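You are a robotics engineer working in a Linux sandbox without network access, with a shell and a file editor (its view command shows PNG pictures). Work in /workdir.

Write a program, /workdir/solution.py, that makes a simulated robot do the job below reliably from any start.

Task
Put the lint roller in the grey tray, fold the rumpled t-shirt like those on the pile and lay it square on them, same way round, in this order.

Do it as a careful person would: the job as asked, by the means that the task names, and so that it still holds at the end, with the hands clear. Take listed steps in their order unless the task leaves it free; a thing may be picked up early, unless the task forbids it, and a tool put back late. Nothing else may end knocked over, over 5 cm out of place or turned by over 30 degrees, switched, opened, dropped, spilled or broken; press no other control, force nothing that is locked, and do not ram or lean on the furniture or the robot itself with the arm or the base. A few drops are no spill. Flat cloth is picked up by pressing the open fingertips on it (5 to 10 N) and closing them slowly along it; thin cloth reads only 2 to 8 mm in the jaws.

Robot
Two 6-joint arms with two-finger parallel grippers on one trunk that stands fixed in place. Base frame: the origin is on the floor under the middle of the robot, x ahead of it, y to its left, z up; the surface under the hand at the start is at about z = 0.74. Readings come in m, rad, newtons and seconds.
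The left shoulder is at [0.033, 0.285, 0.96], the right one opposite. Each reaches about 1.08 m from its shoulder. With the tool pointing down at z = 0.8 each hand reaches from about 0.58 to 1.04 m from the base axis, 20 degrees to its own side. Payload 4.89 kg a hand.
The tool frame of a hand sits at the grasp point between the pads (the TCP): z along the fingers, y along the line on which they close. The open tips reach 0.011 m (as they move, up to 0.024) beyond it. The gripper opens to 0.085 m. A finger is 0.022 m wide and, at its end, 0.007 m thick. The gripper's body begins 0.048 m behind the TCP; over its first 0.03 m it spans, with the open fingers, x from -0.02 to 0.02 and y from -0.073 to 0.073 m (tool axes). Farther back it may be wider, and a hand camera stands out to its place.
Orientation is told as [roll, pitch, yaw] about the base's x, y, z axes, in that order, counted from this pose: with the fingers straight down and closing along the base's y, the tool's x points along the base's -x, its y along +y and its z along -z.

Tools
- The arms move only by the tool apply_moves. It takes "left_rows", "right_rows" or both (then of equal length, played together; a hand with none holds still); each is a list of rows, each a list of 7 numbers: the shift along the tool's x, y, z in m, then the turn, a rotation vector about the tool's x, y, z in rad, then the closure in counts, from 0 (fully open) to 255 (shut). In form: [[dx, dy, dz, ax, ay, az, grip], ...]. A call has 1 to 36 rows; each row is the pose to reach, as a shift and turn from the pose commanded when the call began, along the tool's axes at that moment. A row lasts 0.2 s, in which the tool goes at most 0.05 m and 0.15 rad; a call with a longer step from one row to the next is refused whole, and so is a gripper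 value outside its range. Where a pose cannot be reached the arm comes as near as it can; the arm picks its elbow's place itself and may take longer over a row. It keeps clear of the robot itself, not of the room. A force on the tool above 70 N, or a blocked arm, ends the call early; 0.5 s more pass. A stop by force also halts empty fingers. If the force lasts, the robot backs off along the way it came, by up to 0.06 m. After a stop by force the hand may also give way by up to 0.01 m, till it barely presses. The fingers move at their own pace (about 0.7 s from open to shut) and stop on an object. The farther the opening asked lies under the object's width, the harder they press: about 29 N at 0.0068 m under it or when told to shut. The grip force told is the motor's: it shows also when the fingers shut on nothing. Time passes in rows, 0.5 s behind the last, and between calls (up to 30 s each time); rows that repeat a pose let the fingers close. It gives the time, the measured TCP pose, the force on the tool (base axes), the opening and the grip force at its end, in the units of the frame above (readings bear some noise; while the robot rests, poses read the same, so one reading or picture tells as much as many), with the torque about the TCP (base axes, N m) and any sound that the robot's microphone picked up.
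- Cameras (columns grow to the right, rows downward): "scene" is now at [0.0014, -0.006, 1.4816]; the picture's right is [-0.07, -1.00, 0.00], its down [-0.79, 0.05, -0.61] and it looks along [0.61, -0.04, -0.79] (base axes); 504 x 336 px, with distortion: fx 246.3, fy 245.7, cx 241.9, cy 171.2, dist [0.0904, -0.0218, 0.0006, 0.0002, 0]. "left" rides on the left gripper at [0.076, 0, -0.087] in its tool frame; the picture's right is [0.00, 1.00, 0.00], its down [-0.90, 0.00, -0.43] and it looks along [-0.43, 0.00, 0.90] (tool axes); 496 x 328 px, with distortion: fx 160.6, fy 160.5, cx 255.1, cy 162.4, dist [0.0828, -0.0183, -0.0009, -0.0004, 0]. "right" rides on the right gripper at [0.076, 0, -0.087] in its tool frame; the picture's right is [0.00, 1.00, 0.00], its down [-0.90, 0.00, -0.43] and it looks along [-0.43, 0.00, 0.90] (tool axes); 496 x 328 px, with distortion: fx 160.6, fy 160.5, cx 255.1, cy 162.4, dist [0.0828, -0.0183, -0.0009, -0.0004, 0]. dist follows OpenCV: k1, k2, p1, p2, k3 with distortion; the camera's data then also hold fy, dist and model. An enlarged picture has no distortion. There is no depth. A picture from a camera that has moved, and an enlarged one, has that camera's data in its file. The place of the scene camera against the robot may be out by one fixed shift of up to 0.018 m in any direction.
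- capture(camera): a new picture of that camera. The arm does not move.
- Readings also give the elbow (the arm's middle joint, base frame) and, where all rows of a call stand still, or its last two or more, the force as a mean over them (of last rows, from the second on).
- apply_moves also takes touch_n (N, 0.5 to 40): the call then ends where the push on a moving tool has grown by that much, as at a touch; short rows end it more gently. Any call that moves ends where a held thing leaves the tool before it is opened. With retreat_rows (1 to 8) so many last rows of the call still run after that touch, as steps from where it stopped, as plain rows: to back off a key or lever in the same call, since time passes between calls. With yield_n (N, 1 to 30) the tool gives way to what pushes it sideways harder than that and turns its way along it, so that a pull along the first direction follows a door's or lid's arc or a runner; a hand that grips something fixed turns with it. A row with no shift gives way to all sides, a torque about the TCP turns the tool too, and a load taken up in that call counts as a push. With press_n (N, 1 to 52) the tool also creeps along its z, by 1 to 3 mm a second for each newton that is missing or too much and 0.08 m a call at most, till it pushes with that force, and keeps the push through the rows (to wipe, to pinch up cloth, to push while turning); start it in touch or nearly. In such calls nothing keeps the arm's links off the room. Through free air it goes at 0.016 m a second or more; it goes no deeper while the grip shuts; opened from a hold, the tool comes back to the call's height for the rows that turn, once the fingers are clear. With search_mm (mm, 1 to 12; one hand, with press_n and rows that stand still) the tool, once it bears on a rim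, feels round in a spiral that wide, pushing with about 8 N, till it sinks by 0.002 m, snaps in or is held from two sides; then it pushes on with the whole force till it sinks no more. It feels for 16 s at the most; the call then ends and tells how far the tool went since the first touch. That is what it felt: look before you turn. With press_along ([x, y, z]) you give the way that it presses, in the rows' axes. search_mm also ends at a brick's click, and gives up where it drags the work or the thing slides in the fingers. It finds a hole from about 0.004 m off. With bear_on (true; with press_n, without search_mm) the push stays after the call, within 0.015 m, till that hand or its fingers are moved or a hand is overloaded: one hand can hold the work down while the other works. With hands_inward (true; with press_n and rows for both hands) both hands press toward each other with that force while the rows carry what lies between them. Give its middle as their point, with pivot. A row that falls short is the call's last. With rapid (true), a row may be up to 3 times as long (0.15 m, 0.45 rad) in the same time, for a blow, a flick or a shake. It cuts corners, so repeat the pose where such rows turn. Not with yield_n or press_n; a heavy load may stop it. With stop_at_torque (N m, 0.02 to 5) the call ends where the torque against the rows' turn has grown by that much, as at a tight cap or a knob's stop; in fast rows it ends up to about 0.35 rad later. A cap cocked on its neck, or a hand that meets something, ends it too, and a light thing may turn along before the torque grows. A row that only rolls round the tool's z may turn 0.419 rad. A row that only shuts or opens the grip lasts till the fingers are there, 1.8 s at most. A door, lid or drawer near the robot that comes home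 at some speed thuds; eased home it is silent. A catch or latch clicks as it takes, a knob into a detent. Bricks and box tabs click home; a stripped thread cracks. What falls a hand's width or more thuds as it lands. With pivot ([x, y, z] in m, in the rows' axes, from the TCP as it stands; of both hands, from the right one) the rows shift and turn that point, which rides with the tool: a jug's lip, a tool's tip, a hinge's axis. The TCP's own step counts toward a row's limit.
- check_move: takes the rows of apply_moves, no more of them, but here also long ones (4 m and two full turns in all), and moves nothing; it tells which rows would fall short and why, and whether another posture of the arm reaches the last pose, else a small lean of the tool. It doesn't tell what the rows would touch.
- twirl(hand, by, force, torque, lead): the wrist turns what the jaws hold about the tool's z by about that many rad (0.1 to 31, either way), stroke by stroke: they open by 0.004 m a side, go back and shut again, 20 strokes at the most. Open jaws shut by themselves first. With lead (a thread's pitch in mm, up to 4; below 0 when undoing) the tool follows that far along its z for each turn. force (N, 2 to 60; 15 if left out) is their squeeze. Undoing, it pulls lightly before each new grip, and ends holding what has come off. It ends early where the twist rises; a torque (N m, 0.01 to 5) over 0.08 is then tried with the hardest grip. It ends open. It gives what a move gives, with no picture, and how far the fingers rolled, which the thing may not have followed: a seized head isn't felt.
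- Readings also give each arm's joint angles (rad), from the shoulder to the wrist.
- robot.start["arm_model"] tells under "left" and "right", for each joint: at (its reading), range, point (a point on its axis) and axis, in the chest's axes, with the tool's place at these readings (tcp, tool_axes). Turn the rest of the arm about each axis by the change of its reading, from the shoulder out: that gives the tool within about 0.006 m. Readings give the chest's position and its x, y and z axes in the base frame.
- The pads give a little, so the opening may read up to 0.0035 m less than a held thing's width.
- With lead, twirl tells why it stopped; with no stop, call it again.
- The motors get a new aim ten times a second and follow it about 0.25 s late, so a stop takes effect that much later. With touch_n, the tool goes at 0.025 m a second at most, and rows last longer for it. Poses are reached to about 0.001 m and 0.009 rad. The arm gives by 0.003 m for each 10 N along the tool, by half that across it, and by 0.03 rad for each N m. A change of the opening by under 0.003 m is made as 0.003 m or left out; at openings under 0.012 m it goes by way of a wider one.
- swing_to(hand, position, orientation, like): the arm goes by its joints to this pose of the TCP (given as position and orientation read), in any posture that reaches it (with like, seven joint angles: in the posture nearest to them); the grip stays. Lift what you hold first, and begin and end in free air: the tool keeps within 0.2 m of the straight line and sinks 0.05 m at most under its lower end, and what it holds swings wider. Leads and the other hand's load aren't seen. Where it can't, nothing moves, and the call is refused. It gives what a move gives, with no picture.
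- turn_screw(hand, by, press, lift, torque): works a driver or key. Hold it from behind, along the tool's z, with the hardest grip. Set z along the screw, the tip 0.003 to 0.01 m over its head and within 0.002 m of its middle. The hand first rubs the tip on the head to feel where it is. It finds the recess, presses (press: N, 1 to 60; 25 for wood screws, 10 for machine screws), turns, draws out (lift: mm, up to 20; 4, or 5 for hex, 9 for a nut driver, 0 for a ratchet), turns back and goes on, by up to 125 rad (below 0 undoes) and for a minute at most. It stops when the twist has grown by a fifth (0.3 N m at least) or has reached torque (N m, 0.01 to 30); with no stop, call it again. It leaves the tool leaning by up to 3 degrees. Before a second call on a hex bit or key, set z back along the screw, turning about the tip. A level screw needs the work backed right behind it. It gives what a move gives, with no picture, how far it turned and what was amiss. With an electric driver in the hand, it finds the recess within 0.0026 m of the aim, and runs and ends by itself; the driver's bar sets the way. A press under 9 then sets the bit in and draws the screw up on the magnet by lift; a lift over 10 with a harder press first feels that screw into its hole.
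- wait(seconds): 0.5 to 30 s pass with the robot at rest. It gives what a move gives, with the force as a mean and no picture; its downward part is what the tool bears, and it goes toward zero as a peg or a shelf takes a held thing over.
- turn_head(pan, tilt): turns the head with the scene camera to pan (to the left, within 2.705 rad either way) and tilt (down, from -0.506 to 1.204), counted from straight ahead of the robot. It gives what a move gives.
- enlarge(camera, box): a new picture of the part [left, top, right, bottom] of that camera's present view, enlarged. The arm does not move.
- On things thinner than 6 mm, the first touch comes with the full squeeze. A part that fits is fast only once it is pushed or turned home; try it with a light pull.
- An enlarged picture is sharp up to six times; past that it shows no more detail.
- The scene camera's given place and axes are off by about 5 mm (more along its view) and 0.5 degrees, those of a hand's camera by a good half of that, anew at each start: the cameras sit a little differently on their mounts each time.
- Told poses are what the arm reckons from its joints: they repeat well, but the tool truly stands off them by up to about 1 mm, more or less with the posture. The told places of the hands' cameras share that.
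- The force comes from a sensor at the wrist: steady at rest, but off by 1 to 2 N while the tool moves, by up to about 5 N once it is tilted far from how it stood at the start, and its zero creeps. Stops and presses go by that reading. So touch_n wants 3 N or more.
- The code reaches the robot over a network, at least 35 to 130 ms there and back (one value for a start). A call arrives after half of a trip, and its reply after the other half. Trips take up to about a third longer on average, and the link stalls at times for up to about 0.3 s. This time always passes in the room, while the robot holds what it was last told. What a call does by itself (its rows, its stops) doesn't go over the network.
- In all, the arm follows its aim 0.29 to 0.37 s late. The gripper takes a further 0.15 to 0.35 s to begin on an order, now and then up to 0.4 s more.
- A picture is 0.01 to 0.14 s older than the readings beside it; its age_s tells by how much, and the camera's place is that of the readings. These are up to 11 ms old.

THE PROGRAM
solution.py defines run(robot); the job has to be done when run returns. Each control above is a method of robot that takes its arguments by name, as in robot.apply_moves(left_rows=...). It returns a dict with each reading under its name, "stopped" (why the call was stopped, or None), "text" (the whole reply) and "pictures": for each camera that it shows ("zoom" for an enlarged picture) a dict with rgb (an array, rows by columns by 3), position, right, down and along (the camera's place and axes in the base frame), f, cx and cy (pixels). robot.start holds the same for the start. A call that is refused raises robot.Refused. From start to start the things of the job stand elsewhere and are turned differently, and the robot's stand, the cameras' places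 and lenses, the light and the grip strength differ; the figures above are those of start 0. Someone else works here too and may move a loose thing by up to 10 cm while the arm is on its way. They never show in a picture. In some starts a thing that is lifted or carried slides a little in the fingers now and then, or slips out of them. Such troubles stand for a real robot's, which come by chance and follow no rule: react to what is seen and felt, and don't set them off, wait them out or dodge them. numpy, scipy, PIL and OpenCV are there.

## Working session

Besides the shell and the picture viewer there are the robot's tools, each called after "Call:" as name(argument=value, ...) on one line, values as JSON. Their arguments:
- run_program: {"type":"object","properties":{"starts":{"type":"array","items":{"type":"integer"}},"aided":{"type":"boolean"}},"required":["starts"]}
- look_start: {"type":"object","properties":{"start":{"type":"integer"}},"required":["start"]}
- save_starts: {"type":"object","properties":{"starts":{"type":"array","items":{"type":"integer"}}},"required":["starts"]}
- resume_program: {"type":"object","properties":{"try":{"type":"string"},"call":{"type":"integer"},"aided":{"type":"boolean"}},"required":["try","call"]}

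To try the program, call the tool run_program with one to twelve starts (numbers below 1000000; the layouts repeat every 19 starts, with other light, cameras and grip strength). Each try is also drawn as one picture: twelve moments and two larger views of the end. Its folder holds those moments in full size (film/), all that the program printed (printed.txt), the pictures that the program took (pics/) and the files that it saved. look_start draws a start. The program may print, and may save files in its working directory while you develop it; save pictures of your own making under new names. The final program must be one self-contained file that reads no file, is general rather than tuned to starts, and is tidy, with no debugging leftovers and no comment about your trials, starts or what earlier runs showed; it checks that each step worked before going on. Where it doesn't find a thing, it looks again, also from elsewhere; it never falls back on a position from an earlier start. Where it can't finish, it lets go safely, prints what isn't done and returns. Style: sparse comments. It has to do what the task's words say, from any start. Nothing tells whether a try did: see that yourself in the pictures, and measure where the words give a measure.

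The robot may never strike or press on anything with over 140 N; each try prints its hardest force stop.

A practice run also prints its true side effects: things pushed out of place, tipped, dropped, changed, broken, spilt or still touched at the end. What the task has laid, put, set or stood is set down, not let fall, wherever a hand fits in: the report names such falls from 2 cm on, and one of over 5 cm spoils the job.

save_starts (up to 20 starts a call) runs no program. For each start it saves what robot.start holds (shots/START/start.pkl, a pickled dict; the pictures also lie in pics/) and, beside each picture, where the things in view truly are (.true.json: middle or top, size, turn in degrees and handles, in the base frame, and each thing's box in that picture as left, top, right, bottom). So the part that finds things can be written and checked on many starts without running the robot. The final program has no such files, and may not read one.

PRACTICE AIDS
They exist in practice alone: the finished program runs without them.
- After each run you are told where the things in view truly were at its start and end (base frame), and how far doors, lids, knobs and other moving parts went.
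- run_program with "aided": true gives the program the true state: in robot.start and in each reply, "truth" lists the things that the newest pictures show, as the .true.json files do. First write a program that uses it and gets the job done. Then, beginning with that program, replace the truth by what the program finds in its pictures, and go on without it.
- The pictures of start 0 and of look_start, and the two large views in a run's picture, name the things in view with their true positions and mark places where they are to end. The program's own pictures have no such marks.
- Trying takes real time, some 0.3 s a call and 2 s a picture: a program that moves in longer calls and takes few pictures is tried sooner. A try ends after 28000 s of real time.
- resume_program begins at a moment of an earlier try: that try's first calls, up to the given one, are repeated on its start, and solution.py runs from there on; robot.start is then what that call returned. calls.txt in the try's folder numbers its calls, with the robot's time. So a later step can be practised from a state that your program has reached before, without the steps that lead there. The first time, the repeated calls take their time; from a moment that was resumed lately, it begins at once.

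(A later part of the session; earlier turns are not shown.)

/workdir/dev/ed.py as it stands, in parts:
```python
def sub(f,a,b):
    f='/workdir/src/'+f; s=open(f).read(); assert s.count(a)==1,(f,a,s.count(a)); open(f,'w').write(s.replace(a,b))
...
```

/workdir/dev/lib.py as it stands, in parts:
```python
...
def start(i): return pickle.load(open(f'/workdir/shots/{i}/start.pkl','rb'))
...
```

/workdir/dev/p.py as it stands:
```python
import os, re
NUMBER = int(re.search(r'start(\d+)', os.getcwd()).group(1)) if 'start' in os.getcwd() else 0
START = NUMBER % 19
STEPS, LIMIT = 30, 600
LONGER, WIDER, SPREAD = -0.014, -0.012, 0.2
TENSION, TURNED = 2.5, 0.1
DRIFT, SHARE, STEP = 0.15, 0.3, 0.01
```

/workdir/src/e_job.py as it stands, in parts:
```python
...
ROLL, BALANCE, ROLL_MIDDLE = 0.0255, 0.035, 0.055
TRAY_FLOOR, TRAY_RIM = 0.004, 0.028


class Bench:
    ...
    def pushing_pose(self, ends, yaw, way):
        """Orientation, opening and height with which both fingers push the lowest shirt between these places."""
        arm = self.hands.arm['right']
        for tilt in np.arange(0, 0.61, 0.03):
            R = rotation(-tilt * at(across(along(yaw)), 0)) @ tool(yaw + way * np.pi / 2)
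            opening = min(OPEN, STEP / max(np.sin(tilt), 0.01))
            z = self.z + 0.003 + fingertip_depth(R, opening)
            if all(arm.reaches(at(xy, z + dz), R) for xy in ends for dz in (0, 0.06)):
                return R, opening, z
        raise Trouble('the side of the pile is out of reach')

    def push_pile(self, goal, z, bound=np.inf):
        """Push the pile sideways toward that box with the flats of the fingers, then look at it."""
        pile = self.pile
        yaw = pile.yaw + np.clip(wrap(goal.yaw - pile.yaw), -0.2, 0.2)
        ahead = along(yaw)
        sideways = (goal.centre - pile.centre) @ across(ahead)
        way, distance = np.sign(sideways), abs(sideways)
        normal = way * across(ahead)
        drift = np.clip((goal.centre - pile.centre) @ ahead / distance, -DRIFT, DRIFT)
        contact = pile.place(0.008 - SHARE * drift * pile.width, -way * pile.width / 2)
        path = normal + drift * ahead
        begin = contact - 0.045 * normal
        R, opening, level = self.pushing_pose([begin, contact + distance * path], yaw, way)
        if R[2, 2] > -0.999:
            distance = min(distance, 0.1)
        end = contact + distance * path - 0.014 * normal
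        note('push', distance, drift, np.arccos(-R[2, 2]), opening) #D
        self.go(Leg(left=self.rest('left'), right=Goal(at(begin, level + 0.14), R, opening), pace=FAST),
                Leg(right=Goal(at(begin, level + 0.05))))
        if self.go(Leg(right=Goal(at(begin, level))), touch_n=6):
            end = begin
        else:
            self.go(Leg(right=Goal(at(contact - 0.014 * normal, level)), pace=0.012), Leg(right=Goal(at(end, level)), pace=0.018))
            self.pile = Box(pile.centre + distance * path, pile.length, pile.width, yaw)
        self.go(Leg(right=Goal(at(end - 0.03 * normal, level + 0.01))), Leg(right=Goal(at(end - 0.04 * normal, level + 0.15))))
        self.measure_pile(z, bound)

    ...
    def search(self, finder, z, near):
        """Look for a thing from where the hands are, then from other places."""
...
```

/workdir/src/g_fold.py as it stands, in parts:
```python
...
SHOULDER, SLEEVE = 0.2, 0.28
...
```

```bash
cd /workdir && cat src/g_fold.py
```

```text
# ---------------------------------------------------------------- the job

STRETCH = 0.012
SHOULDER, SLEEVE = 0.2, 0.28


class Job(ClothHands):
    def shake_out(self, shirt, h=None):
        """The lowest point of the hanging shirt is an outer corner: take such in turn till a diagonal spans the hands."""
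        h = h or self.take_up(shirt)
        self.spread, self.turns = False, 0
        turned = float(np.clip(np.mean(self.room()) - 0.12, 0, 0.27))
        for regrips in range(4):
            if regrips:
                self.put_down(h)
                h = OTHER[h]
            self.take_lowest(h)
            line = self.stretch(self.centred(0.38, 0.38), turned, 0.78, 0.2 if regrips else 0.23, 0.44, 2.1)
            if line.width > 0.72:
                break
        self.lay_out(line, 0.44, 1.7)
        self.place = line.place(-0.2, 0)

    def turn_over(self, shirt, collar):
        """Take the near side by hem and top edge and lay it out as the far side.

        Cloth beyond the grip on the top edge flops over, so the front is turned up by the sleeve."""
        side = np.sign(np.sin(collar.yaw))
        hem, shoulder = HANDS[::-int(side)]
        ahead, left = collar.local(shirt.outline).T
        corner = shirt.outline[np.argmax(side * left - ahead)]
        inward = -along(collar.yaw + side * 0.52)
        for out in (SHOULDER,) if shirt.printed else (SLEEVE, SLEEVE - 0.03, SHOULDER):
            expected = collar.place(top_edge(out), side * out)
            tip = shirt.edge(expected + 0.055 * inward, -inward)
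            if norm(tip - expected) < 0.045 and tip[0] > self.table[0] + 0.012:
                break
        note('turn', out, tip - expected, corner - collar.place(-SHIRT_LENGTH, side * SHIRT_WIDTH / 2)) #D
        if norm(corner - collar.place(-SHIRT_LENGTH, side * SHIRT_WIDTH / 2)) > 0.22 or norm(tip - expected) > 0.05:
            raise OutOfReach('the near side of the shirt is hidden')
        self.pinch({shoulder: self.at_tip(shoulder, tip, inward, 0.018),
                    hem: self.at_tip(hem, corner, shirt.inward(corner), 0.013)}, THIN, play=1.6)
        self.turns += 1
        span = np.array([SHIRT_LENGTH + top_edge(out), out - SHIRT_WIDTH / 2])
        depth = out + 0.34
        line = self.stretch(self.centred(0.37 - 0.025 * side, 0.37 + 0.025 * side), TURNED * (np.mean(self.room()) > 0.25) - side * heading(span),
                            norm(span), 0.08, depth, TENSION, -0.05 if shirt.printed else 0.07)
        self.lay_out(line, depth, TENSION)
        self.place, self.spread = line.centre + (-0.27, 0.03 * side), out > SHOULDER

    def halving(self, line, way):
        """Legs that lay the hanging halves down, the collar first, and end at the line; way tells where the collar points."""
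        length, taut = self.home.length, Box(line.centre, 0, line.width + STRETCH, line.yaw)
        return [self.abreast(taut, way * (length - 0.013), length + 0.05), self.abreast(taut, way * (length - 0.006), length + 0.005, 0.03),
                self.abreast(taut, way * 0.02, 0.06, 0.035), self.abreast(line, 0, 0.038, 0.02)]

    def halving_swing(self, take, lay, way):
        above = Box(lay.place(way * (self.home.length - 0.013), 0), 0, lay.width + STRETCH, lay.yaw)
        return [self.abreast(take, 0, 0.3), *self.swing(take, above, self.home.length + 0.07)]

    def halving_plan(self, spots, side):
        """The lines on which the hands take and lay the shirt, and the way; it is turned round where that suits the pile."""
        length, apart, near = self.home.length + 0.012, norm(spots[1] - spots[0]), self.table[0]
        high = self.room()[1] - 0.028 - length
        takes = {}
        for first in (1, -1):
            take = Box(np.mean(spots, 0), 0, apart, heading(spots[1] - spots[0]) + first * np.pi / 2)
            try:
                self.stand(self.ends_of(take), self.z, 0.3)
                takes[first] = take, self.lean_for(self.abreast(take, 0, 0.024))
            except OutOfReach:
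                continue
        plans = []
        for collar_side in (1, -1):
            goal, effort = self.pile_goal(collar_side, high)
            if goal is None:
                continue
            low = min(max(goal.corners()[:, 1].max() + 0.04, -0.1), high)
            shifts = [(0.0, 0.0)] + [(0.06, tilt) for tilt in (0.0, 0.25) if high - low > 0.08 + tilt / 2]
            for first, x, (shift, tilt) in itertools.product(takes, np.arange(max(near + 0.28, 0.6), near + 0.17, -0.025), shifts):
                (take, lean), way = takes[first], first * side
                y = low + shift + length / 2 - collar_side * (length / 2 - 0.018)
                lay = Box((x + 0.2 * tilt * collar_side, y), 0, apart, way * collar_side * np.pi / 2 + tilt)
                lean = max(lean, self.lean_for(self.abreast(lay, 0, 0.038), self.abreast(lay, -way * 0.05, 0.038)))
                if lean < 0.9:
                    plans.append((effort + 0.3 * lean + 0.1 * (side != collar_side) + 2 * max(near + 0.28 - x, 0)
                                  + 0.3 * (shift + tilt), take, lay, way))
        for _, take, lay, way in sorted(plans, key=lambda plan: plan[0]):
            if self.lean_for(*self.halving(lay, way), *self.halving_swing(take, lay, way)) < 1.6:
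                return take, lay, way
        raise OutOfReach('the middle of the shirt is out of reach')

    def halve(self, shirt, collar):
        """Lift the shirt across its middle and lay it down on its lower half."""
        side, length = np.sign(np.sin(collar.yaw)), self.home.length + LONGER
        reach = shirt.sides(collar, -length - np.array([0, 0.06, 0.12])).mean(1)
        if collar.place(-length, reach[int(side < 0)])[0] > self.table[0] + 0.015 and reach[0] - reach[1] > SHIRT_WIDTH - 0.05:
            collar = Box(collar.centre, 0, 0, collar.yaw - reach.mean() / (length + 0.06))
        note('open', reach, collar.local(shirt.print_at), [collar.local(shirt.edge(collar.place(-0.3, left), -along(collar.yaw)))[0] for left in (-0.18, 0, 0.18)]) #D
        reach = shirt.sides(collar, [-length])[:, 0]
        spots = [collar.place(-length, np.sign(left) * min(abs(left) - 0.025, SPREAD)) for left in reach[::int(side)]]
        take, lay, way = self.halving_plan(spots, side)
        note('halve', spots, np.degrees(take.yaw), lay.centre, np.degrees(lay.yaw), way) #D
        self.pinch(self.ends_of(take), THIN, span=0.055)
        self.spread = False
        first, *legs = self.halving(lay, way)
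        self.go(*self.halving_swing(take, lay, way), first, Leg(left=Goal(), rows=2))
        self.check_hold(*HANDS)
        self.picture('scene') #D
        self.go(*legs)
        self.check_hold(*HANDS)
        self.let_go(-way * along(lay.yaw), np.clip(self.room()[1] - lay.centre[1] - 0.028, 0.018, 0.045))
        self.place = lay.place(way * 0.16, 0)

    def halved(self, shirt, collar):
        """The frame and length of a shirt that lies well folded in half, else None."""
        frame, length, uneven = shirt.back_edge(collar)
        widths = abs(shirt.sides(frame, [0.03 - length])[:, 0])
        note('halved', frame.centre, np.degrees([collar.yaw, frame.yaw]), length, uneven, widths, frame.local(shirt.print_at)) #D
        if abs(length - self.home.length) > 0.04 or uneven > 0.01 or abs(frame.yaw - collar.yaw) > 0.15 or widths.min() < 0.16:
            return None
        return frame, length

    def pile_line(self, pile, side, apart=0.245, ahead=-0.032):
        """Where the hands end on the pile's left edge, for a shirt that lay with its collar to that side."""
        return Box(pile.place(ahead, 0.105), 0, apart, pile.yaw - side * np.pi / 2)

    def folding(self, line, side):
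        """Legs that lay the hanging flap, the body over it, and that over the short flap."""
        height, turn = self.pile_z - self.z, dict.fromkeys(HANDS, side * np.pi / 2)
        taut, last = Box(line.centre, 0, line.width + STRETCH, line.yaw), 0.29 + 2 * (self.home.width - 0.275) + WIDER
        path = [(taut, last - 0.235, 0.53, 0.048), (taut, last - 0.22, 0.505, 0.048), (taut, last, 0.285, 0.035),
                (taut, 0.02, 0.061, 0.035), (taut, 0, 0.048, 0.02), (line, 0, 0.038, 0.02)]
        return [self.abreast(box, side * ahead, height + up, pace, turn) for box, ahead, up, pace in path]

    def pile_lean(self, pile, side):
        legs = self.folding(self.pile_line(pile, side), side)
        return max(self.lean_for(legs[0], legs[2]), 2 * self.lean_for(legs[-1]))

    def pile_goal(self, side, bound):
        """The best place for the pile, right of that bound, at which both hands can fold the shirt onto it; and the effort."""
        pile, near = self.waiting, self.table[0]
        spare = max(pile.centre[0] - pile.length / 2 - near - 0.015, 0)
        most = bound - 0.025 - pile.corners()[:, 1].max()
        best = None, np.inf
        for slide in [0.0, *np.arange(most, 0.06, -0.025)]:
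            for pull in {0.0, min(DRIFT * slide, spare, max(pile.centre[0] - 0.6, 0))}:
                goal = Box(pile.centre + (-pull, slide), pile.length, pile.width, pile.yaw)
                lean = self.pile_lean(goal, side)
                effort = 0.15 * (slide > 0) + 0.08 * (slide == most) + 0.7 * slide + pull + 0.3 * lean
                if lean < 1.5 and effort < best[1]:
                    best = goal, effort
        return best

    def fetch_pile(self, side, bound):
        goal, _ = self.pile_goal(side, bound)
        if goal is None:
            raise OutOfReach('the pile is out of reach')
        note('goal', goal.centre, self.pile_lean(goal, side)) #D
        enough = self.pile_lean(goal, side) + 0.25
        self.go(Leg(left=self.rest('left'), pace=FAST))
        self.measure_pile(self.pile_z, bound)
        for _ in range(6):
            if self.pile_lean(self.pile, side) < enough or abs(goal.local(self.pile.centre)[1]) < 0.008:
                break
            self.push_pile(goal, self.pile_z, bound)
        if self.pile_lean(self.pile, side) > 1.7:
            raise Trouble('the pile does not come within reach')

    def fold_onto_pile(self, shirt, frame, length):
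        """Lift the halved shirt by one fold line and lay it on the pile so that both sides fold under."""
        side = np.sign(np.sin(frame.yaw))
        ends = min(SHIRT_LENGTH - 2 * length - 0.035, -0.07), 0.023 - length
        take = Box(frame.place(np.mean(ends), self.home.width / 2 + 0.003), 0, ends[0] - ends[1], frame.yaw - side * np.pi / 2)
        turn = dict.fromkeys(HANDS, side * np.pi / 2)
        self.fetch_pile(side, shirt.outline[:, 1].min())
        self.pinch(self.ends_of(take, turn), DOUBLE, span=0.055)
        line = self.pile_line(self.pile, side, take.width, np.mean(ends) + length / 2)
        first, *legs = self.folding(line, side)
        above = Box(line.place(side * 0.055, 0), 0, line.width + STRETCH, line.yaw)
        self.go(self.abreast(take, -0.05 * (side < 0), 0.45, turn=turn), *self.swing(take, above, 0.57, turn), first, Leg(left=Goal(), rows=3))
        self.check_hold(*HANDS)
        self.picture('scene') #D
        self.go(*legs)
        self.check_hold(*HANDS)
        self.let_go(-side * along(line.yaw))
        self.go(Leg(left=self.rest('left'), pace=FAST))

    def lies_neatly(self):
        """Whether the shirt on the pile has its edges, collar and print where the pile has them."""
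        under = self.pile
        seen = self.see_pile(self.pile_z + 0.004, [(-0.1, -0.14, 0.42), (-0.06, 0.14, 0.42), (0.04, 0, 0.42)])
        box = seen and seen.printed and seen.folded(under.yaw)
        note('true', true_shirt(), true_pile()) #D
        if not box:
            return False
        edges = abs(under.local(box.centre)) + ((box.length - under.length) / 2, (box.width - under.width) / 2)
        note('laid', under.local(box.centre), box.length, box.width, np.degrees(box.yaw - under.yaw), 'edges', edges, 'proud', seen.proud(box), seen.proud(under), 'collar', seen.collar_left, 'print', under.local(seen.print_at), 1e4 * seen.print_area) #D
        return bool(edges.max() < 0.025 and seen.proud(box) < 0.02 and abs(wrap(box.yaw - under.yaw)) < 0.1
                    and abs(seen.collar_left) < 0.03 and norm(under.local(seen.print_at) - self.print_at) < 0.045)

    def pile_fetched(self):
        return norm(self.pile.centre - self.waiting.centre) > 0.05

    def clear_pile(self, shirt):
        """Take the shirt away from the pile, and push that back out of the way."""
        if shirt is None or shirt.outline[:, 1].min() < self.room()[0] + 0.08:
            self.lay_aside(self.take_up(shirt))
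            self.open_up()
        self.measure_pile(self.pile_z)
        self.bring_pile(self.waiting, self.pile_z)

    def next_steps(self):
        """What can be done with the shirt as it lies, the best first."""
        shirt = self.look(self.place)
        collar = shirt and shirt.collar()
        cover = collar and shirt.cover(collar, self.table[0])
        note('state', collar and (collar.centre, np.degrees(collar.yaw), cover), shirt and (shirt.miss, shirt.printed), self.spread, self.turns) #D
        halved = collar and shirt.printed and self.halved(shirt, collar)
        if halved:
            yield self.fold_onto_pile, (shirt, *halved)
        if shirt is None or self.pile_fetched():
            yield self.clear_pile, (shirt,)
        if collar and abs(np.sin(collar.yaw)) > 0.3:
            if self.spread and shirt.printed and cover > (0.9 if self.turns < 2 else 0.84):
                yield self.halve, (shirt, collar)
            if cover > 0.35 and self.turns < 5:
                yield self.turn_over, (shirt, collar)
        yield self.shake_out, (shirt,)

    def advance(self):
        """Do one step. Returns True once the shirt is folded onto the pile."""
        for step, arguments in self.next_steps():
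            try:
                step(*arguments)
            except OutOfReach as trouble:
                note('OUT', step.__name__, trouble) #D
                continue
            return step == self.fold_onto_pile
        return False

    def recover(self, mishaps):
        """Go on with the shirt as it hangs, where that can be done; let go of it if mishaps repeat."""
        if mishaps > 2:
            self.open_up()
        elif mishaps > 1 or self.pile_fetched():
            self.put_all_down()
        else:
            h = self.keep_hold()
            if h is not None:
                self.shake_out(None, h)

    def fold_shirt(self):
        self.place, self.spread, self.turns = np.array([self.table[0] + 0.2, np.mean(self.room())]), False, 0
        mishaps, lays = 0, 0
        for _ in range(STEPS):
            if self.hands.now['clock'] > LIMIT: break #D
            try:
                if mishaps:
                    self.recover(mishaps)
                mishaps = 0
                if self.advance():
                    self.stacked, lays = True, lays + 1
                    if self.lies_neatly():
                        return
                    if lays == 3:
                        break
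                    if self.hands.now['clock'] > LIMIT - 150: break #D
                    print('The shirt does not lie neatly; folding it again.')
                    self.stacked = False
                    self.clear_pile(None)
            except Trouble as trouble:
                print('Trying the shirt again:', trouble)
                note('TROUBLE', trouble) #D
                mishaps += 1
        raise Trouble('the shirt does not come to lie neatly on the pile')

    def prepare(self):
        self.survey()
        self.feel_pile()
        seen = self.measure_pile(self.pile_z)
        self.home = self.waiting = self.pile
        self.print_at = self.pile.local(seen.print_at) if seen.printed else np.zeros(2)
        self.stacked, self.tray_home = False, None

    def make_room(self):
        """Slide the tray to the table's left end, and the pile to its right end if it stands before the robot."""
        self.tray_home = self.tray.centre.copy()
        self.slide_tray(np.array([self.tray_home[0], self.table[3] - 0.075]))
        slide = self.table[2] + 0.005 - self.pile.corners()[:, 1].min()
        if self.room()[0] > -0.15 and slide < -0.03:
            self.push_pile(Box(self.pile.centre + (0, slide), 0, 0, self.pile.yaw), self.pile_z)
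            self.waiting = self.pile

    def pile_back(self):
        self.bring_pile(self.home, self.pile_z + 0.016 * self.stacked)

    def tray_back(self):
        self.go(Leg(right=self.rest('right'), pace=FAST))
        self.stow_roller()
        self.slide_tray(self.tray_home)

    def stand_clear(self):
        self.go(Leg({h: self.rest(h) for h in HANDS}, FAST))


def attempt(missing, *steps):
    """Run the steps; where one fails, say what is not done."""
    try:
        for step in steps:
            step()
    except Exception as error:
        print(f'Not done: {missing} ({error})')
        note('NOT DONE', missing, _tb.format_exc()) #D
        return False
    return True


def run(robot):
    job = Job(robot)
    if not attempt('the lint roller is not in the tray and the shirt is not folded', job.prepare, job.stow_roller):
        attempt('the hands are not clear', job.open_up)
        return
    if not attempt('the shirt is not folded on the pile', job.make_room, job.fold_shirt):
        attempt('the shirt was not set down', job.put_all_down)
        attempt('the hands are not open', job.open_up)
    attempt('the pile is not back in its place', job.pile_back)
    attempt('the tray with the lint roller is not back in its place', job.tray_back)
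    attempt('the hands are not clear', job.stand_clear)
```

```bash
cd /workdir && cat dev/story.py && cat dev/e12.py && cat dev/harness.py && python3 dev/story.py 020 190 191 192 193 195 196 197 199 202 204 205 207 | cut -c1-330
```

```text
import sys,re,glob
for s in sys.argv[2:]:
    d=glob.glob(f'/workdir/runs/{sys.argv[1]}_start{s}')[0]; t=r=0; out=[]; last=None; n=0
    for l in open(d+'/log.txt'):
        m=re.match(r'(\d+) \w+ r(\d+) t([\d.]+)',l)
        if m: n,r,t=int(m[1]),int(m[2]),float(m[3]); continue
        w=l.split()
        if len(w)<2 or w[0]!='#': continue
        if w[1]=='taut': last=w; continue
        if last: out.append('taut%s/%s'%(last[2],last[3][:3])); last=None
        if w[1]=='state': out.append('\n  [%d t%.0f r%d] %s'%(n,t,r,' '.join(w[2:])))
        if w[1]=='pinch': out.append('p'+''.join('%s%.1f/%.0f'%(h[0].upper(),float(g),float(f)) for h,g,f in re.findall(r'(left|right):\[\[[^\]]*\] \S+ \S+ (\S+) (\S+)',l)))
        if w[1] in('TROUBLE','OUT'): out.append('!!'+' '.join(w[2:])[:50])
        if w[1] in('turn','halve','laid','goal'): out.append(w[1].upper())
    print('==',s,' '.join(out),'\n  end t%.0f r%d'%(t,r))
_neat = Job.lies_neatly
def _pat(self):
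    ok = _neat(self)
    if START % 2 == 0 and ok:
        for left in (-0.11, 0.11):
            spot = self.pile.place(-0.152, left)
            self.go(Leg(right=Goal(at(spot, self.pile_z + 0.13), tool(), 0.025), pace=FAST), Leg(right=Goal(at(spot, self.pile_z + 0.07))))
            self.go(Leg(right=Goal(at(spot, self.pile_z + 0.03)), pace=0.005), touch_n=12)
            note('pat', self.hands.p['right'], self.hands.force('right'))
            self.go(Leg(right=Goal(), rows=3), Leg(right=Goal(at(spot, self.pile_z + 0.15))))
        _neat(self)
    return ok
Job.lies_neatly = _pat
import time as _time, pickle as _pickle, traceback as _tb
_T0 = _time.time()
_LOG = open('log.txt', 'a')
_STATE = {'n': 0, 'truth': None}
def _fmt(v):
    if isinstance(v, (float, np.floating)): return '%.4g' % v if abs(v) > 10 else '%.3f' % v
    if isinstance(v, (np.ndarray, tuple, list)): return '[' + ' '.join(_fmt(x) for x in v) + ']'
    if isinstance(v, dict): return '{' + ', '.join(f'{k}:{_fmt(x)}' for k, x in v.items()) + '}'
    return str(v)
def note(*a): _LOG.write('# ' + ' '.join(_fmt(x) for x in a) + '\n'); _LOG.flush()
def save(name, im, flip=True):
    im = np.dstack([np.uint8(im) * 255] * 3) if im.ndim == 2 else im
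    cv2.imwrite('d%03d_%s.png' % (_STATE['n'], name), np.ascontiguousarray(im[::-1, ::-1, ::-1] if flip else im[:, :, ::-1]))
def true_shirt(): return _STATE['truth']
def true_pile(): return _STATE.get('pile')
def keep(name, obj): _pickle.dump(obj, open('k%03d_%s.pkl' % (_STATE['n'], name), 'wb'))
class Proxy:
    def __init__(s, robot):
        s._r = robot; s.start = robot.start; s.Refused = robot.Refused; s._f = open('replies.pkl', 'ab'); s._old = []
        if robot.start['clock'] > 0:
            import glob, os, re
            number = re.search(r'start(\d+)', os.getcwd()).group(1)
            for d in sorted(glob.glob('/workdir/runs/%s_start%s' % (globals().get('RESUME', '*'), number))):
                if os.path.abspath(d) == os.getcwd(): continue
                old = []
                with open(d + '/replies.pkl', 'rb') as f:
                    while True:
                        try: old.append(_pickle.load(f))
                        except Exception: break
                hit = [int(l.split()[0]) for l in open(d + '/calls.txt') if l[:1].isdigit() and abs(float(l.split()[1]) - robot.start['clock']) < 0.051]
                if hit: s._old = old[:hit[-1] + 1]; break
            note('resumed', d, len(s._old) - 1, robot.start['clock'])
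            s.start = s._replayed()
        else: s._store('start', {}, robot.start)
    def _replayed(s):
        r = s._old.pop(0); _pickle.dump(r, s._f); s._f.flush(); _STATE['n'] = r[0]; o = dict(r[3])
        for t in o.get('truth') or []:
            if t['name'] == 'blue work t-shirt': _STATE['truth'] = t
        o['pictures'] = {c: dict(p, rgb=cv2.imdecode(p['rgb'], 1)) for c, p in o['pictures'].items()}
        return o
    def skip(s, hands):
        while s._old:
            o = s._replayed()
            if 'left_position' in o: hands.now = o
        for h in HANDS:
            hands.sync(h); hands.wanted[h] = hands.R[h]; hands.opening[h] = hands.gap(h) if hands.gap(h) > 0.015 else SHUT
    def _store(s, name, kw, o):
        if o.get('truth'): _STATE['pile'] = [(t['centre'], t['yaw']) for t in o['truth'] if t['name'].startswith('folded')]
        for t in o.get('truth') or []:
            if t['name'] == 'blue work t-shirt': _STATE['truth'] = t
        d = dict(o)
        d['pictures'] = {c: dict(p, rgb=cv2.imencode('.png', np.asarray(p['rgb'], np.uint8), [cv2.IMWRITE_PNG_COMPRESSION, 1])[1]) for c, p in (o.get('pictures') or {}).items()}
        _pickle.dump((_STATE['n'], name, kw, d), s._f); s._f.flush()
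    def __getattr__(s, name):
        f = getattr(s._r, name)
        def call(**kw):
            if s._old:
                if s._old[0][1] != name: raise RuntimeError('replay differs at %d: %s for %s' % (s._old[0][0], name, s._old[0][1]))
                return s._replayed()
            _STATE['n'] += 1
            try: o = f(**kw)
            except Exception as e:
                note('REFUSED', name, e); raise
            s._store(name, kw, o)
            if 'left_position' in o:
                rows = len(kw.get('left_rows') or kw.get('right_rows') or [])
                _LOG.write('%d %s%s r%.0f t%.1f %s %s\n' % (_STATE['n'], name[:5], rows, _time.time() - _T0, o['clock'], ' '.join('%s%s F%s o%.1f' % (h[0].upper(), _fmt(o[h + '_position']), _fmt([str(x) for x in o[h + '_force']]), 1000 * o[h + '_opening']) for h in HANDS if h + '_rows' in kw), (o['stopped'] or '')[:100]))
                for l in o['text'].split('\n'):
                    if (':' not in l[:26] and 'allow a turn' not in l and not l.startswith('stopped')) or 'sound' in l: _LOG.write('   !! ' + l[:200] + '\n')
                _LOG.flush()
            return o
        return call
_run = run
def run(robot):
    try: _run(Proxy(robot))
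    except Exception:
        note('CRASH', _tb.format_exc())
    note('end real', _time.time() - _T0, 'cpu', _time.process_time())
== 190 
  [32 t49 r94] None [0.014 False] False 0 pR5.6/5 pL5.6/15 pR4.9/8 taut0.732/1.4 pL5.3/9 !!stopped in row 8 (right hand): the held thing left 
  [84 t162 r2712] None [0.009 False] False 0 pL7.3/14 pR9.5/13 pL5.6/11 taut0.709/2.7 pR5.3/10 taut0.776/1.5 
  [135 t273 r5161] None [0.006 False] False 0 pR5.6/5 pL4.6/5 pR5.3/10 taut0.795/1.6 
  [182 t366 r6278] [[0.648 -0.312] -136.6 0.544] [0.002 False] False 0 TURN pR4.9/8L4.9/5 taut0.570/2.6 
  end t422 r6618
== 191 !!the lint roller is no longer there 
  [41 t58 r106] None [0.012 False] False 0 pR4.1/8 pL5.1/6 pR6.5/15 taut0.726/2.4 pL5.1/5 taut0.736/1.6 pR5.1/5 taut0.793/1.4 
  [118 t216 r3661] [[0.740 0.100] 135.3 0.650] [0.001 True] False 0 TURN pL4.4/7R4.4/5 taut0.633/2.2 
  [139 t256 r4241] [[0.859 0.209] 89.23 0.916] [0.001 False] False 1 TURN pL4.4/5R3.7/9 taut0.584/2.6 
  [161 t296 r5035] [[0.792 0.196] 90.4 0.997] [0.002 True] True 2 HALVE pL4.1/6R4.1/6 
  [176 t334 r5488] [[0.725 -0.118] -92.27 0.435] [0.004 True] False 2 GOAL !!the pile is not in sight 
  [198 t361 r5540] None [0.005 True] False 2 pL6.1/8 
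  end t538 r6124
== 192 
  [38 t60 r110] None [0.015 False] False 0 pL6.8/9 pR5.2/6 pL4.8/7 taut0.798/1.4 
  [79 t139 r1924] [[0.645 0.065] -132.6 0.537] [0.001 False] False 0 TURN pR4.4/3L4.0/5 taut0.568/2.5 
  [100 t180 r2737] [[0.684 -0.008] -87.65 0.866] [0.004 True] True 1 HALVE pL4.8/6R4.8/8 !!a move fell short !!a move fell short !!a move fell short !!a move fell short !!a move fell short !!a move fell short !!a move fell short !!a move fell short !!a move fell short !!a move fell short !!a move fell short !!a move fell short !
  [133 t228 r3691] None [0.008 False] False 1 pL8.8/18 pR6.0/11 pL6.8/15 taut0.709/2.2 pR4.4/6 taut0.717/2.0 !!stopped in row 16 (right hand): the held thing lef 
  [185 t346 r5817] None [0.005 False] False 0 pR4.0/20 pL6.0/10 pR4.4/3 taut0.763/1.4 
  end t463 r6739
== 193 
  [31 t45 r85] None [0.013 False] False 0 pR14.1/0 pL5.7/8 pR6.1/11 !!the right hand does not hold the shirt 
  [69 t127 r2121] None [0.008 False] False 0 pL8.4/18 pR5.7/12 pL5.7/8 taut0.765/1.9 
  [108 t198 r3908] [[0.700 -0.200] -134.1 0.566] [0.001 True] False 0 TURN pR4.6/7L3.0/21 taut0.619/2.6 
  [129 t233 r4362] [[0.775 -0.278] -91.42 0.812] [0.003 False] False 1 TURN pR4.9/4L3.4/7 taut0.571/2.3 
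  [152 t272 r5095] [[0.698 -0.251] -93.46 0.931] [0.003 True] True 2 HALVE pL3.4/35R4.2/12 
  [164 t296 r5336] [[0.643 -0.020] -88.42 0.500] [0.002 True] False 2 GOAL pL7.2/4R8.7/9 LAID 
  end t377 r5963
== 195 
  [32 t52 r91] None [0.015 False] False 0 pR8.7/1 pL4.7/10 pR13.3/0 taut0.805/1.4 
  [79 t155 r2171] [[0.654 0.145] 137.6 0.688] [0.002 True] False 0 TURN pL3.7/13R4.3/6 taut0.643/2.9 
  [99 t189 r2769] [[0.806 0.265] 90.44 0.897] [0.002 False] False 1 TURN pL4.7/9R4.3/9 taut0.583/2.5 
  [121 t224 r3498] [[0.733 0.225] 96.07 0.928] [0.003 True] True 2 HALVE pL5.3/10R13.3/0 
  [137 t263 r4135] [[0.699 -0.095] -88.6 0.491] [0.002 True] False 2 GOAL pL8.1/4R6.8/12 LAID 
  end t352 r5180
== 196 
  [31 t50 r96] None [0.015 False] False 0 pR6.0/4 pL5.5/17 pR5.3/4 taut0.765/1.5 
  [73 t137 r2233] None [0.005 False] False 0 pR5.5/3 pL6.5/10 pR4.7/3 taut0.771/1.8 
  [115 t228 r4228] None [0.007 True] False 0 pR4.0/13 pL6.0/7 pR5.5/8 !!stopped in row 1 (left hand): the held thing left  
  [151 t316 r5725] None [0.006 False] False 0 pR6.7/7 pL8.8/17 !!stopped in row 11 (left hand): the held thing left 
  [174 t368 r6387] None [0.010 False] False 0 pL4.5/16 pR6.7/12 pL6.7/13 taut0.709/3.7 pR5.5/8 taut0.709/3.0 pL4.7/6 taut0.735/1.7 pR8.8/17 taut0.709/1.9 
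  end t563 r8041
== 197 
  [31 t46 r95] None [0.015 False] False 0 pR5.2/5 pL5.2/10 pR5.2/14 taut0.784/1.8 
  [74 t126 r1930] [[0.739 0.309] 126.6 0.537] [0.002 True] False 0 TURN pL4.4/4R4.1/7 taut0.625/2.4 
  [93 t157 r2579] [[0.773 0.372] 91.24 0.859] [0.002 False] False 1 TURN pL4.1/6R4.1/10 taut0.582/3.0 
  [114 t191 r3212] [[0.707 0.364] 96.13 0.931] [0.002 True] True 2 HALVE pL4.1/15R4.1/11 
  [128 t224 r3824] [[0.649 0.052] -87.9 0.472] [0.002 True] False 2 GOAL pL5.9/11R6.3/11 LAID 
  end t304 r4748
== 199 
  [38 t59 r116] None [0.014 False] False 0 pL5.2/29 pR4.3/8 pL4.9/10 taut0.764/1.5 
  [78 t142 r2006] None [0.006 False] False 0 pL4.9/10 pR4.3/33 pL4.9/8 taut0.799/1.4 
  [121 t225 r3774] [[0.627 0.045] -122.1 0.628] [0.001 False] False 0 TURN pR3.6/38L4.9/7 taut0.593/2.7 
  [142 t259 r4272] None [0.005 True] True 1 pR5.9/29 pL4.3/6 pR5.2/11 taut0.804/1.5 
  [185 t340 r5668] [[0.612 0.051] -123.6 0.628] [0.002 False] False 0 TURN pR4.3/8L3.6/10 taut0.595/2.2 
  [206 t373 r6066] [[0.670 0.026] -82.09 0.816] [0.004 True] True 1 HALVE pL4.9/6R4.3/9 !!a move fell short 
  end t432 r6428
== 202 
  [32 t50 r75] None [0.012 False] False 0 pR7.1/12 pL5.3/9 pR3.7/16 taut0.827/1.7 
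  [74 t129 r1816] [[0.651 0.174] 138.5 0.653] [0.001 True] False 0 TURN pL4.8/4R3.7/3 taut0.642/2.2 
  [96 t166 r2557] None [0.006 False] False 1 pL5.3/17 pR3.2/5 pL5.3/5 taut0.796/1.4 
  [136 t249 r4116] [[0.686 0.192] 137.6 0.556] [0.003 True] False 0 TURN pL4.8/5R5.3/8 taut0.598/2.5 
  [157 t282 r4742] None [0.005 False] False 1 pR6.0/6 pL5.3/6 pR3.7/18 taut0.810/1.7 
  [200 t363 r5815] [[0.647 -0.269] -139.5 0.634] [0.002 False] False 0 TURN pR5.3/7L3.7/2 taut0.598/2.4 
  end t425 r6328
== 204 
  [32 t48 r81] None [0.015 False] False 0 pR6.4/8 pL6.4/25 pR5.6/10 taut0.741/1.5 pL6.0/26 taut0.741/1.7 pR6.8/14 !!stopped in row 14 (left hand): the held thing left 
  [98 t191 r3679] None [0.006 False] False 0 pL8.4/20 pR6.4/12 pL4.8/7 taut0.717/1.7 pR6.0/9 taut0.746/1.9 pL4.8/6 taut0.737/1.7 pR5.2/10 taut0.742/1.4 
  [184 t373 r6533] [[0.769 0.255] 132 0.494] [0.002 False] False 0 TURN pL4.8/6R7.6/0 taut0.573/2.3 
  end t431 r6890
== 205 
  [31 t47 r144] None [0.013 False] False 0 pR5.9/12 pL4.9/6 pR5.7/12 taut0.779/1.4 
  [72 t128 r1985] [[0.620 0.357] 140.2 0.634] [0.002 True] False 0 TURN pL4.1/10R3.5/4 taut0.641/2.7 
  [95 t171 r2829] [[0.834 0.483] 87.88 0.909] [0.001 False] False 1 TURN pL3.5/22R3.5/6 taut0.578/2.7 
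  [115 t201 r3455] [[0.782 0.453] 89.79 0.991] [0.003 True] True 2 HALVE pL3.5/33R4.1/12 
  [128 t228 r3983] [[0.758 0.490] 86.95 0.491] [0.003 True] False 2 GOAL pL7.6/4R6.5/29 !!stopped in row 24 (right hand): the held thing lef 
  [154 t279 r4769] None [0.019 False] False 2 
  [167 t297 r4807] None [0.019 False] False 2 pL4.3/8 pR4.9/9 pL4.3/8 taut0.743/1.6 pR4.3/6 taut0.762/1.6 
  end t429 r6473
== 207 
  [31 t44 r98] None [0.014 False] False 0 pR5.7/5 pL5.1/5 pR7.2/10 taut0.740/1.5 pL4.8/4 taut0.802/1.4 
  [91 t171 r3095] [[0.627 0.186] 139.4 0.659] [0.001 True] False 0 TURN pL4.8/4R4.5/5 taut0.571/2.6 
  [111 t216 r3972] [[0.762 0.261] 89.43 0.853] [0.002 False] False 1 TURN pL5.1/4R2.7/2 !!the right hand does not hold the shirt 
  [123 t238 r4248] [[0.718 0.253] 93.89 0.847] [0.002 False] False 1 TURN pL3.6/28R3.9/2 !!stopped in row 3 (right hand): the held thing left 
  [135 t255 r4573] [[0.706 0.253] 94.36 0.844] [0.002 False] False 1 TURN pL4.8/5R2.1/24 taut0.587/3.2 
  [156 t288 r5158] [[0.697 0.276] 92.43 0.953] [0.005 True] True 2 HALVE pL4.8/5R3.6/28 
  [170 t319 r5513] [[0.631 -0.053] -88.62 0.469] [0.003 True] False 2 GOAL pL8.4/4R8.4/5 LAID 
  end t408 r6208
```

```bash
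cd /workdir && cat dev/t13.py && cat dev/build.py && cat dev/ed.py
```

```text
"""dry run of each step with synthetic shirts"""
exec(open('/workdir/dev/fake.py').read())
import traceback
exec(open('/workdir/dev/p.py').read())
_note=note
def note(*a):
    if a[0] in ('halve','goal','push'): _note(*a)
    if a[0]=='turn': f.out=a[1]
_am=Fake.apply_moves
def am(s,**kw):
    p0={h:(s.p[h],s.R[h]) for h in HANDS}; n=len(kw.get('left_rows') or kw.get('right_rows')); worst=9; last=None
    for i in range(n):
        poses={h:(p0[h][0]+p0[h][1]@kw[h+'_rows'][i][:3],p0[h][1]@rotation(kw[h+'_rows'][i][3:6])) if h+'_rows' in kw else p0[h] for h in HANDS}
        c=s.H.clearance(poses)
        if c<worst: worst,wp=c,poses
        q=[s.H.arm[h].solve(*poses[h]) for h in HANDS]
        if None not in q:
            q=np.array([x[0] for x in q])
            if last is not None and abs(q-last).max()>1.5: print('   JUMP',s.step,np.round(q-last,1))
            last=q
    if worst<-0.004: print('   CLEAR',s.step,round(worst,3),np.round(wp['left'][0],2),np.round(wp['right'][0],2))
    kw.pop('press_n',None)
    return _am(s,**kw)
Fake.apply_moves=am
def poly(frame,kind):
    te=[(top_edge(u),u) for u in np.linspace(-.36,.36,73)]
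    L=.66 if kind=='open' else .363
    pts=te+[(-.274,.283),(-.25,.245),(-L,.245),(-L,-.245),(-.25,-.245),(-.274,-.283)]
    return np.array([frame.place(a,b) for a,b in pts])
def shirt(job,pg,printed=True):
    g=job.grid; m=g.fill(pg)&job.on_table(g,0.002); top=types.SimpleNamespace(grid=g,seen=m|True,tint=np.float32(m)*.3,rgb=np.zeros(g.shape+(3,),np.uint8))
    s=Shirt(top,m); s.printed=printed; s.print_at=pg[:41].mean(0); s.collar_left=0; return s
YAW={3:-.09,4:.1,7:.17,5:0,17:-.02,0:-.035}
PILES={7:(.679,-.485),0:(.617,-.577),1:(.852,-.692),2:(.672,-.168),3:(.652,-.481),5:(.735,-.635),6:(.456,-.548),9:(.645,-.085),14:(.699,-.605),15:(.775,-.376)}
OUT=float(os.environ.get('OUT',.28))
for i,side in itertools.product([int(a) for a in sys.argv[1:]] or PILES,(-1,1)):
    T=truth(i); tx,ty=T['grey tray']['centre'][:2]; print('=====',i,side); c0=time.process_time()
    f=Fake(start(i),None); job=Job(f); job.table=(tx-.215,tx+.535,ty-1.05,ty+.25); job.grid=Grid((tx-.365,ty-1.08),(tx+.535,ty+.28),.003)
    job.tray=Box((tx,ty+.175),.3,.127,0); job.pile=job.home=job.waiting=Box(PILES[i] if i in PILES else T['folded blue t-shirt']['centre'][:2],.353,.273,YAW.get(i,0.03)); job.pile_z=.779
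    job.picture=lambda c: None; job.slide_tray=lambda g: None; job.turns=0; job.stacked=True
    def mp(z,b=0): 
        job.go(Leg(right=job.over('right', job.pile.place(0.01, 0), 0.42), pace=FAST)); return shirt(job,job.pile.corners())
    job.measure_pile=mp
    _taut=job.tauten
    def tauten(line,*a): f.taut=line.width+0.07; r=_taut(line,*a); f.taut=9; return r
    job.tauten=tauten; f.taut=9
    _lay=job.stretch
    def stretch(*a): f.line=_lay(*a); return f.line
    job.stretch=stretch
    def lookpose():
        x,y=job.place; goals={h:job.over(h,(min(x,0.8),y+0.21*SIDE[h]),0.42) for h in HANDS}
        job.go(Leg({h:Goal(goal.p,tool(INWARD[h]),OPEN) for h,goal in goals.items()},FAST))
    def see(pics):
        h=max(HANDS,key=lambda h:f.p[h][2]-10*(f.o[h]>0.02)); return shirt(job,Box(f.p[h][:2]-[0,SIDE[h]*.22],.1,.36,0).corners())
    job.see_shirt=see
    _plan=job.halving_plan
    def plan(*a): f.plan=_plan(*a); return f.plan
    job.halving_plan=plan
    def laid(out):
        L=f.line; hem=L.place(0.02,-side*(L.width/2+.015)); yaw=L.yaw+side*np.pi/2+side*np.arctan2(out-.245,.66+top_edge(out)); fr=Box(hem,0,0,yaw); return Box(fr.place(.66,side*.245),0,0,yaw)
    try:
        t=f.clock; times=[]
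        def step(n):
            global t
            if hasattr(f,'step'): times.append((f.step,round(f.clock-t)))
            t=f.clock; f.step=n
        step('room'); job.make_room()
        step('shake'); job.place=c=np.array(T['blue work t-shirt']['centre'][:2]); lookpose()
        job.shake_out(shirt(job,Box(c,.3,.22,0.3).corners())); lookpose()
        step('turn'); L=f.line; yaw=L.yaw+side*2.4; hem=L.place(0.03,-side*0.39); fr=Box(hem,0,0,yaw); fr=Box(fr.place(.66,-side*.245),0,0,yaw)
        two=bool(os.environ.get('TWO'))
        s=shirt(job,poly(fr,'open'),two); s.outline=s.outline[L.local(s.outline)[:,0]<0.04]
        print('   first: line',np.round(L.centre,2),'sleeve',np.round(fr.place(-.16,side*.36),2),'near',round(job.table[0],2))
        job.turn_over(s,fr); lookpose()
        if two:
            step('turn2'); fr=laid(.2); job.turn_over(shirt(job,poly(fr,'open'),False),fr); lookpose()
        step('halve'); fr=laid(f.out); s=shirt(job,poly(fr,'open')); col=s.collar()
        print('   open: out',f.out,'collar',np.round(fr.centre,2),'room',np.round(job.room(),2),'cover',s.cover(col,job.table[0]))
        job.halve(s,col); lookpose()
        step('pile'); take,lay,way=f.plan; fr=Box(lay.place(way*.345,0),0,0,wrap(lay.yaw+(way<0)*np.pi)); s=shirt(job,poly(fr,'half')); job.fold_onto_pile(s,*job.halved(s,s.collar()))
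        step('redo')
        if os.environ.get('REDO'): job.clear_pile(None)
        step('home'); job.pile_back(); job.stand_clear(); step('end'); print('   pile',np.round(job.pile.centre-job.home.centre,3))
    except Exception: traceback.print_exc(limit=-3,file=sys.stdout)
    print('clock',round(f.clock),f.calls,times,'cpu',round(time.process_time()-c0,1))
import sys,glob
src=''.join(open(f).read() for f in sorted(glob.glob('/workdir/src/*.py')))
if len(sys.argv)>1 and sys.argv[1]=='final':
    src=''.join(l for l in src.splitlines(True) if not l.rstrip().endswith('#D'))
else:
    for f in sys.argv[1:]: src+='\n'+open(f).read()
    src+='\n'+open('/workdir/dev/harness.py').read()
compile(src,'solution.py','exec')
open('/workdir/solution.py','w').write(src)
def sub(f,a,b):
    f='/workdir/src/'+f; s=open(f).read(); assert s.count(a)==1,(f,a,s.count(a)); open(f,'w').write(s.replace(a,b))
def between(f,a,b,new):
    f='/workdir/src/'+f; s=open(f).read(); i=s.index(a); j=s.index(b,i) if b else len(s); open(f,'w').write(s[:i]+new+s[j:])
A,B,C,D,E,F,G='a_geom.py b_motion.py c_view.py d_find.py e_job.py f_cloth.py g_fold.py'.split()
```

```bash
cd /workdir && cp -r src old/src_021 && python3 - <<'E'
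exec(open('/workdir/dev/ed.py').read())
sub(E,"TRAY_FLOOR, TRAY_RIM = 0.004, 0.028\n","TRAY_FLOOR, TRAY_RIM = 0.004, 0.028\nDRIFT = 0.3\n")
sub(E,"STEP / max(np.sin(tilt), 0.01)","0.01 / max(np.sin(tilt), 0.01)")
sub(E,"0.008 - SHARE * drift","0.008 - 0.4 * drift")
sub(G,"STRETCH = 0.012\nSHOULDER, SLEEVE = 0.2, 0.28\n","STRETCH, TENSION = 0.012, 2.5\nSHOULDER, SLEEVE = 0.2, 0.28\n")
sub(G,"TURNED * (np.mean","0.1 * (np.mean")
sub(G,"self.home.length + LONGER","self.home.length - 0.014")
sub(G,"abs(left) - 0.025, SPREAD)","abs(left) - 0.025, 0.2)")
sub(G,"0.29 + 2 * (self.home.width - 0.275) + WIDER","0.278 + 2 * (self.home.width - 0.275)")
open('/workdir/dev/p.py','w').write('''import os, re
NUMBER = int(re.search(r'start(\\d+)', os.getcwd()).group(1)) if 'start' in os.getcwd() else 0
START = NUMBER % 19
STEPS, LIMIT = 30, 600
''')
E
python3 dev/build.py dev/p.py; cat dev/fake.py | head -60; (python3 dev/t13.py 1 2>&1 | cut -c1-250) 
```

```text
"""Kinematic dry run: catches crashes and reach trouble; pictures are redrawn from a flat top view of a saved run."""
exec(open('/workdir/dev/lib.py').read())
class Refused(Exception): pass
class Fake:
    Refused=Refused
    def __init__(s, st, scene):
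        s.start=st; s.H=Hands(types.SimpleNamespace(start=st)); s.clock=0; s.scene=scene
        s.p=dict(s.H.p); s.R=dict(s.H.R); s.o={h:OPEN for h in HANDS}; s.calls=0
    def reply(s,**k):
        o={'clock':s.clock,'stopped':None,'text':'','pictures':{}}
        for h in HANDS:
            o[h+'_position']=list(s.p[h]); o[h+'_orientation']=list(Rotation.from_matrix(s.R[h]@DOWNWARD.T).as_euler('xyz')); o[h+'_force']=[0,-SIDE[h]*max(0,60*(norm(s.p['left']-s.p['right'])-getattr(s,'taut',0.5))),0]; o[h+'_finger_force']=8; o[h+'_opening']=max(s.o[h],0.004)
        o.update(k); return o
    def apply_moves(s,rapid=False,touch_n=None,**kw):
        s.calls+=1; k={}
        for h in HANDS:
            rows=kw.get(h+'_rows')
            if rows is None: continue
            assert 1<=len(rows)<=36
            p0,R0=s.p[h],s.R[h]; lp,lR=p0,R0
            for r in rows:
                p=p0+R0@r[:3]; R=R0@rotation(r[3:6]); m=3 if rapid else 1
                if norm(p-lp)>0.05*m+1e-6 or norm(rotvec(lR.T@R))>0.15*m+1e-6: raise Refused('long step')
                if s.H.arm[h].solve(p,R) is None: print('   UNREACHABLE row',h,np.round(p,3))
                lp,lR=p,R
                if touch_n==4 and p[2]<(0.764 if h=='left' else 0.802): k={'stopped':'as was asked'}; break
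            s.p[h],s.R[h],s.o[h]=lp,lR,OPEN*(1-r[6]/255); n=len(rows)
        s.clock+=0.5+0.2*n
        return s.reply(**k)
    def cam(s,c):
        pic=dict(s.start['pictures'][c])
        if c!='scene':
            p,R=s.p[c],s.R[c]; pic.update(position=p+R@[0.076,0,-0.087],right=R@[0,1,0],down=R@unit([-.9,0,-.43]),along=R@unit([-.43,0,.9]))
        return pic
    def draw(s,pic,shape):
        v,u=np.indices(shape); d=((u-pic['cx'])/pic['f'])[...,None]*pic['right']+((v-pic['cy'])/pic['f'])[...,None]*pic['down']+np.array(pic['along'])
        t=(0.75-pic['position'][2])/np.minimum(d[...,2],-1e-3); xy=np.array(pic['position'][:2])+t[...,None]*d[...,:2]
        grid,rgb=s.scene(s)
        return dict(pic,dist=None,fy=pic['f'],rgb=cv2.remap(rgb,np.float32(grid.pixels(xy)),None,cv2.INTER_LINEAR,borderValue=(90,90,90)))
    def capture(s,camera):
        pic=s.cam(camera); return s.reply(pictures={camera:s.draw(pic,pic['rgb'].shape[:2])})
    def enlarge(s,camera,box):
        pic=s.cam(camera); k=500/max(box[2]-box[0],box[3]-box[1]); pic.update(f=pic['f']*k,cx=(pic['cx']-box[0])*k,cy=(pic['cy']-box[1])*k)
        return s.reply(pictures={'zoom':s.draw(pic,(int(k*(box[3]-box[1])),int(k*(box[2]-box[0]))))})
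    def turn_head(s,**k): return s.reply()
    def wait(s,seconds): s.clock+=seconds; return s.reply()
    def check_move(s,**k): return {'text':'every row is in reach'}
===== 1 -1
   first: line [ 1.06 -0.12] sleeve [0.64 0.02] near 0.57
   open: out 0.28 collar [ 0.82 -0.46] room [-0.55  0.26] cover 1.0
Traceback (most recent call last):
  File "/workdir/src/g_fold.py", line 104, in halve
    take, lay, way = self.halving_plan(spots, side)
                     ~~~~~~~~~~~~~~~~~^^^^^^^^^^^^^
  File "/workdir/dev/t13.py", line 57, in plan
    def plan(*a): f.plan=_plan(*a); return f.plan
                         ~~~~~^^^^
  File "/workdir/src/g_fold.py", line 93, in halving_plan
    raise OutOfReach('the middle of the shirt is out of reach')
OutOfReach: the middle of the shirt is out of reach
clock 154 93 [('room', 0), ('shake', 127), ('turn', 27)] cpu 3.4
===== 1 1
   first: line [ 1.06 -0.12] sleeve [ 0.64 -0.26] near 0.57
   open: out 0.28 collar [0.78 0.24] room [-0.55  0.26] cover 1.0
# halve [array([ 0.59626888, -0.09669657]), array([ 0.97626881, -0.09645992])] 90.036 [0.775 0.215] -90.0 1.0
# goal [ 0.762 -0.321] 1.0
# push 0.1 -0.212 0.18 0.056
# push 0.274 -0.212 0.0 0.085
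# push 0.374 0.212 0.0 0.085
   pile [0. 0.]
clock 236 134 [('room', 0), ('shake', 127), ('turn', 26), ('halve', 25), ('pile', 45), ('redo', 0), ('home', 13)] cpu 5.3
```

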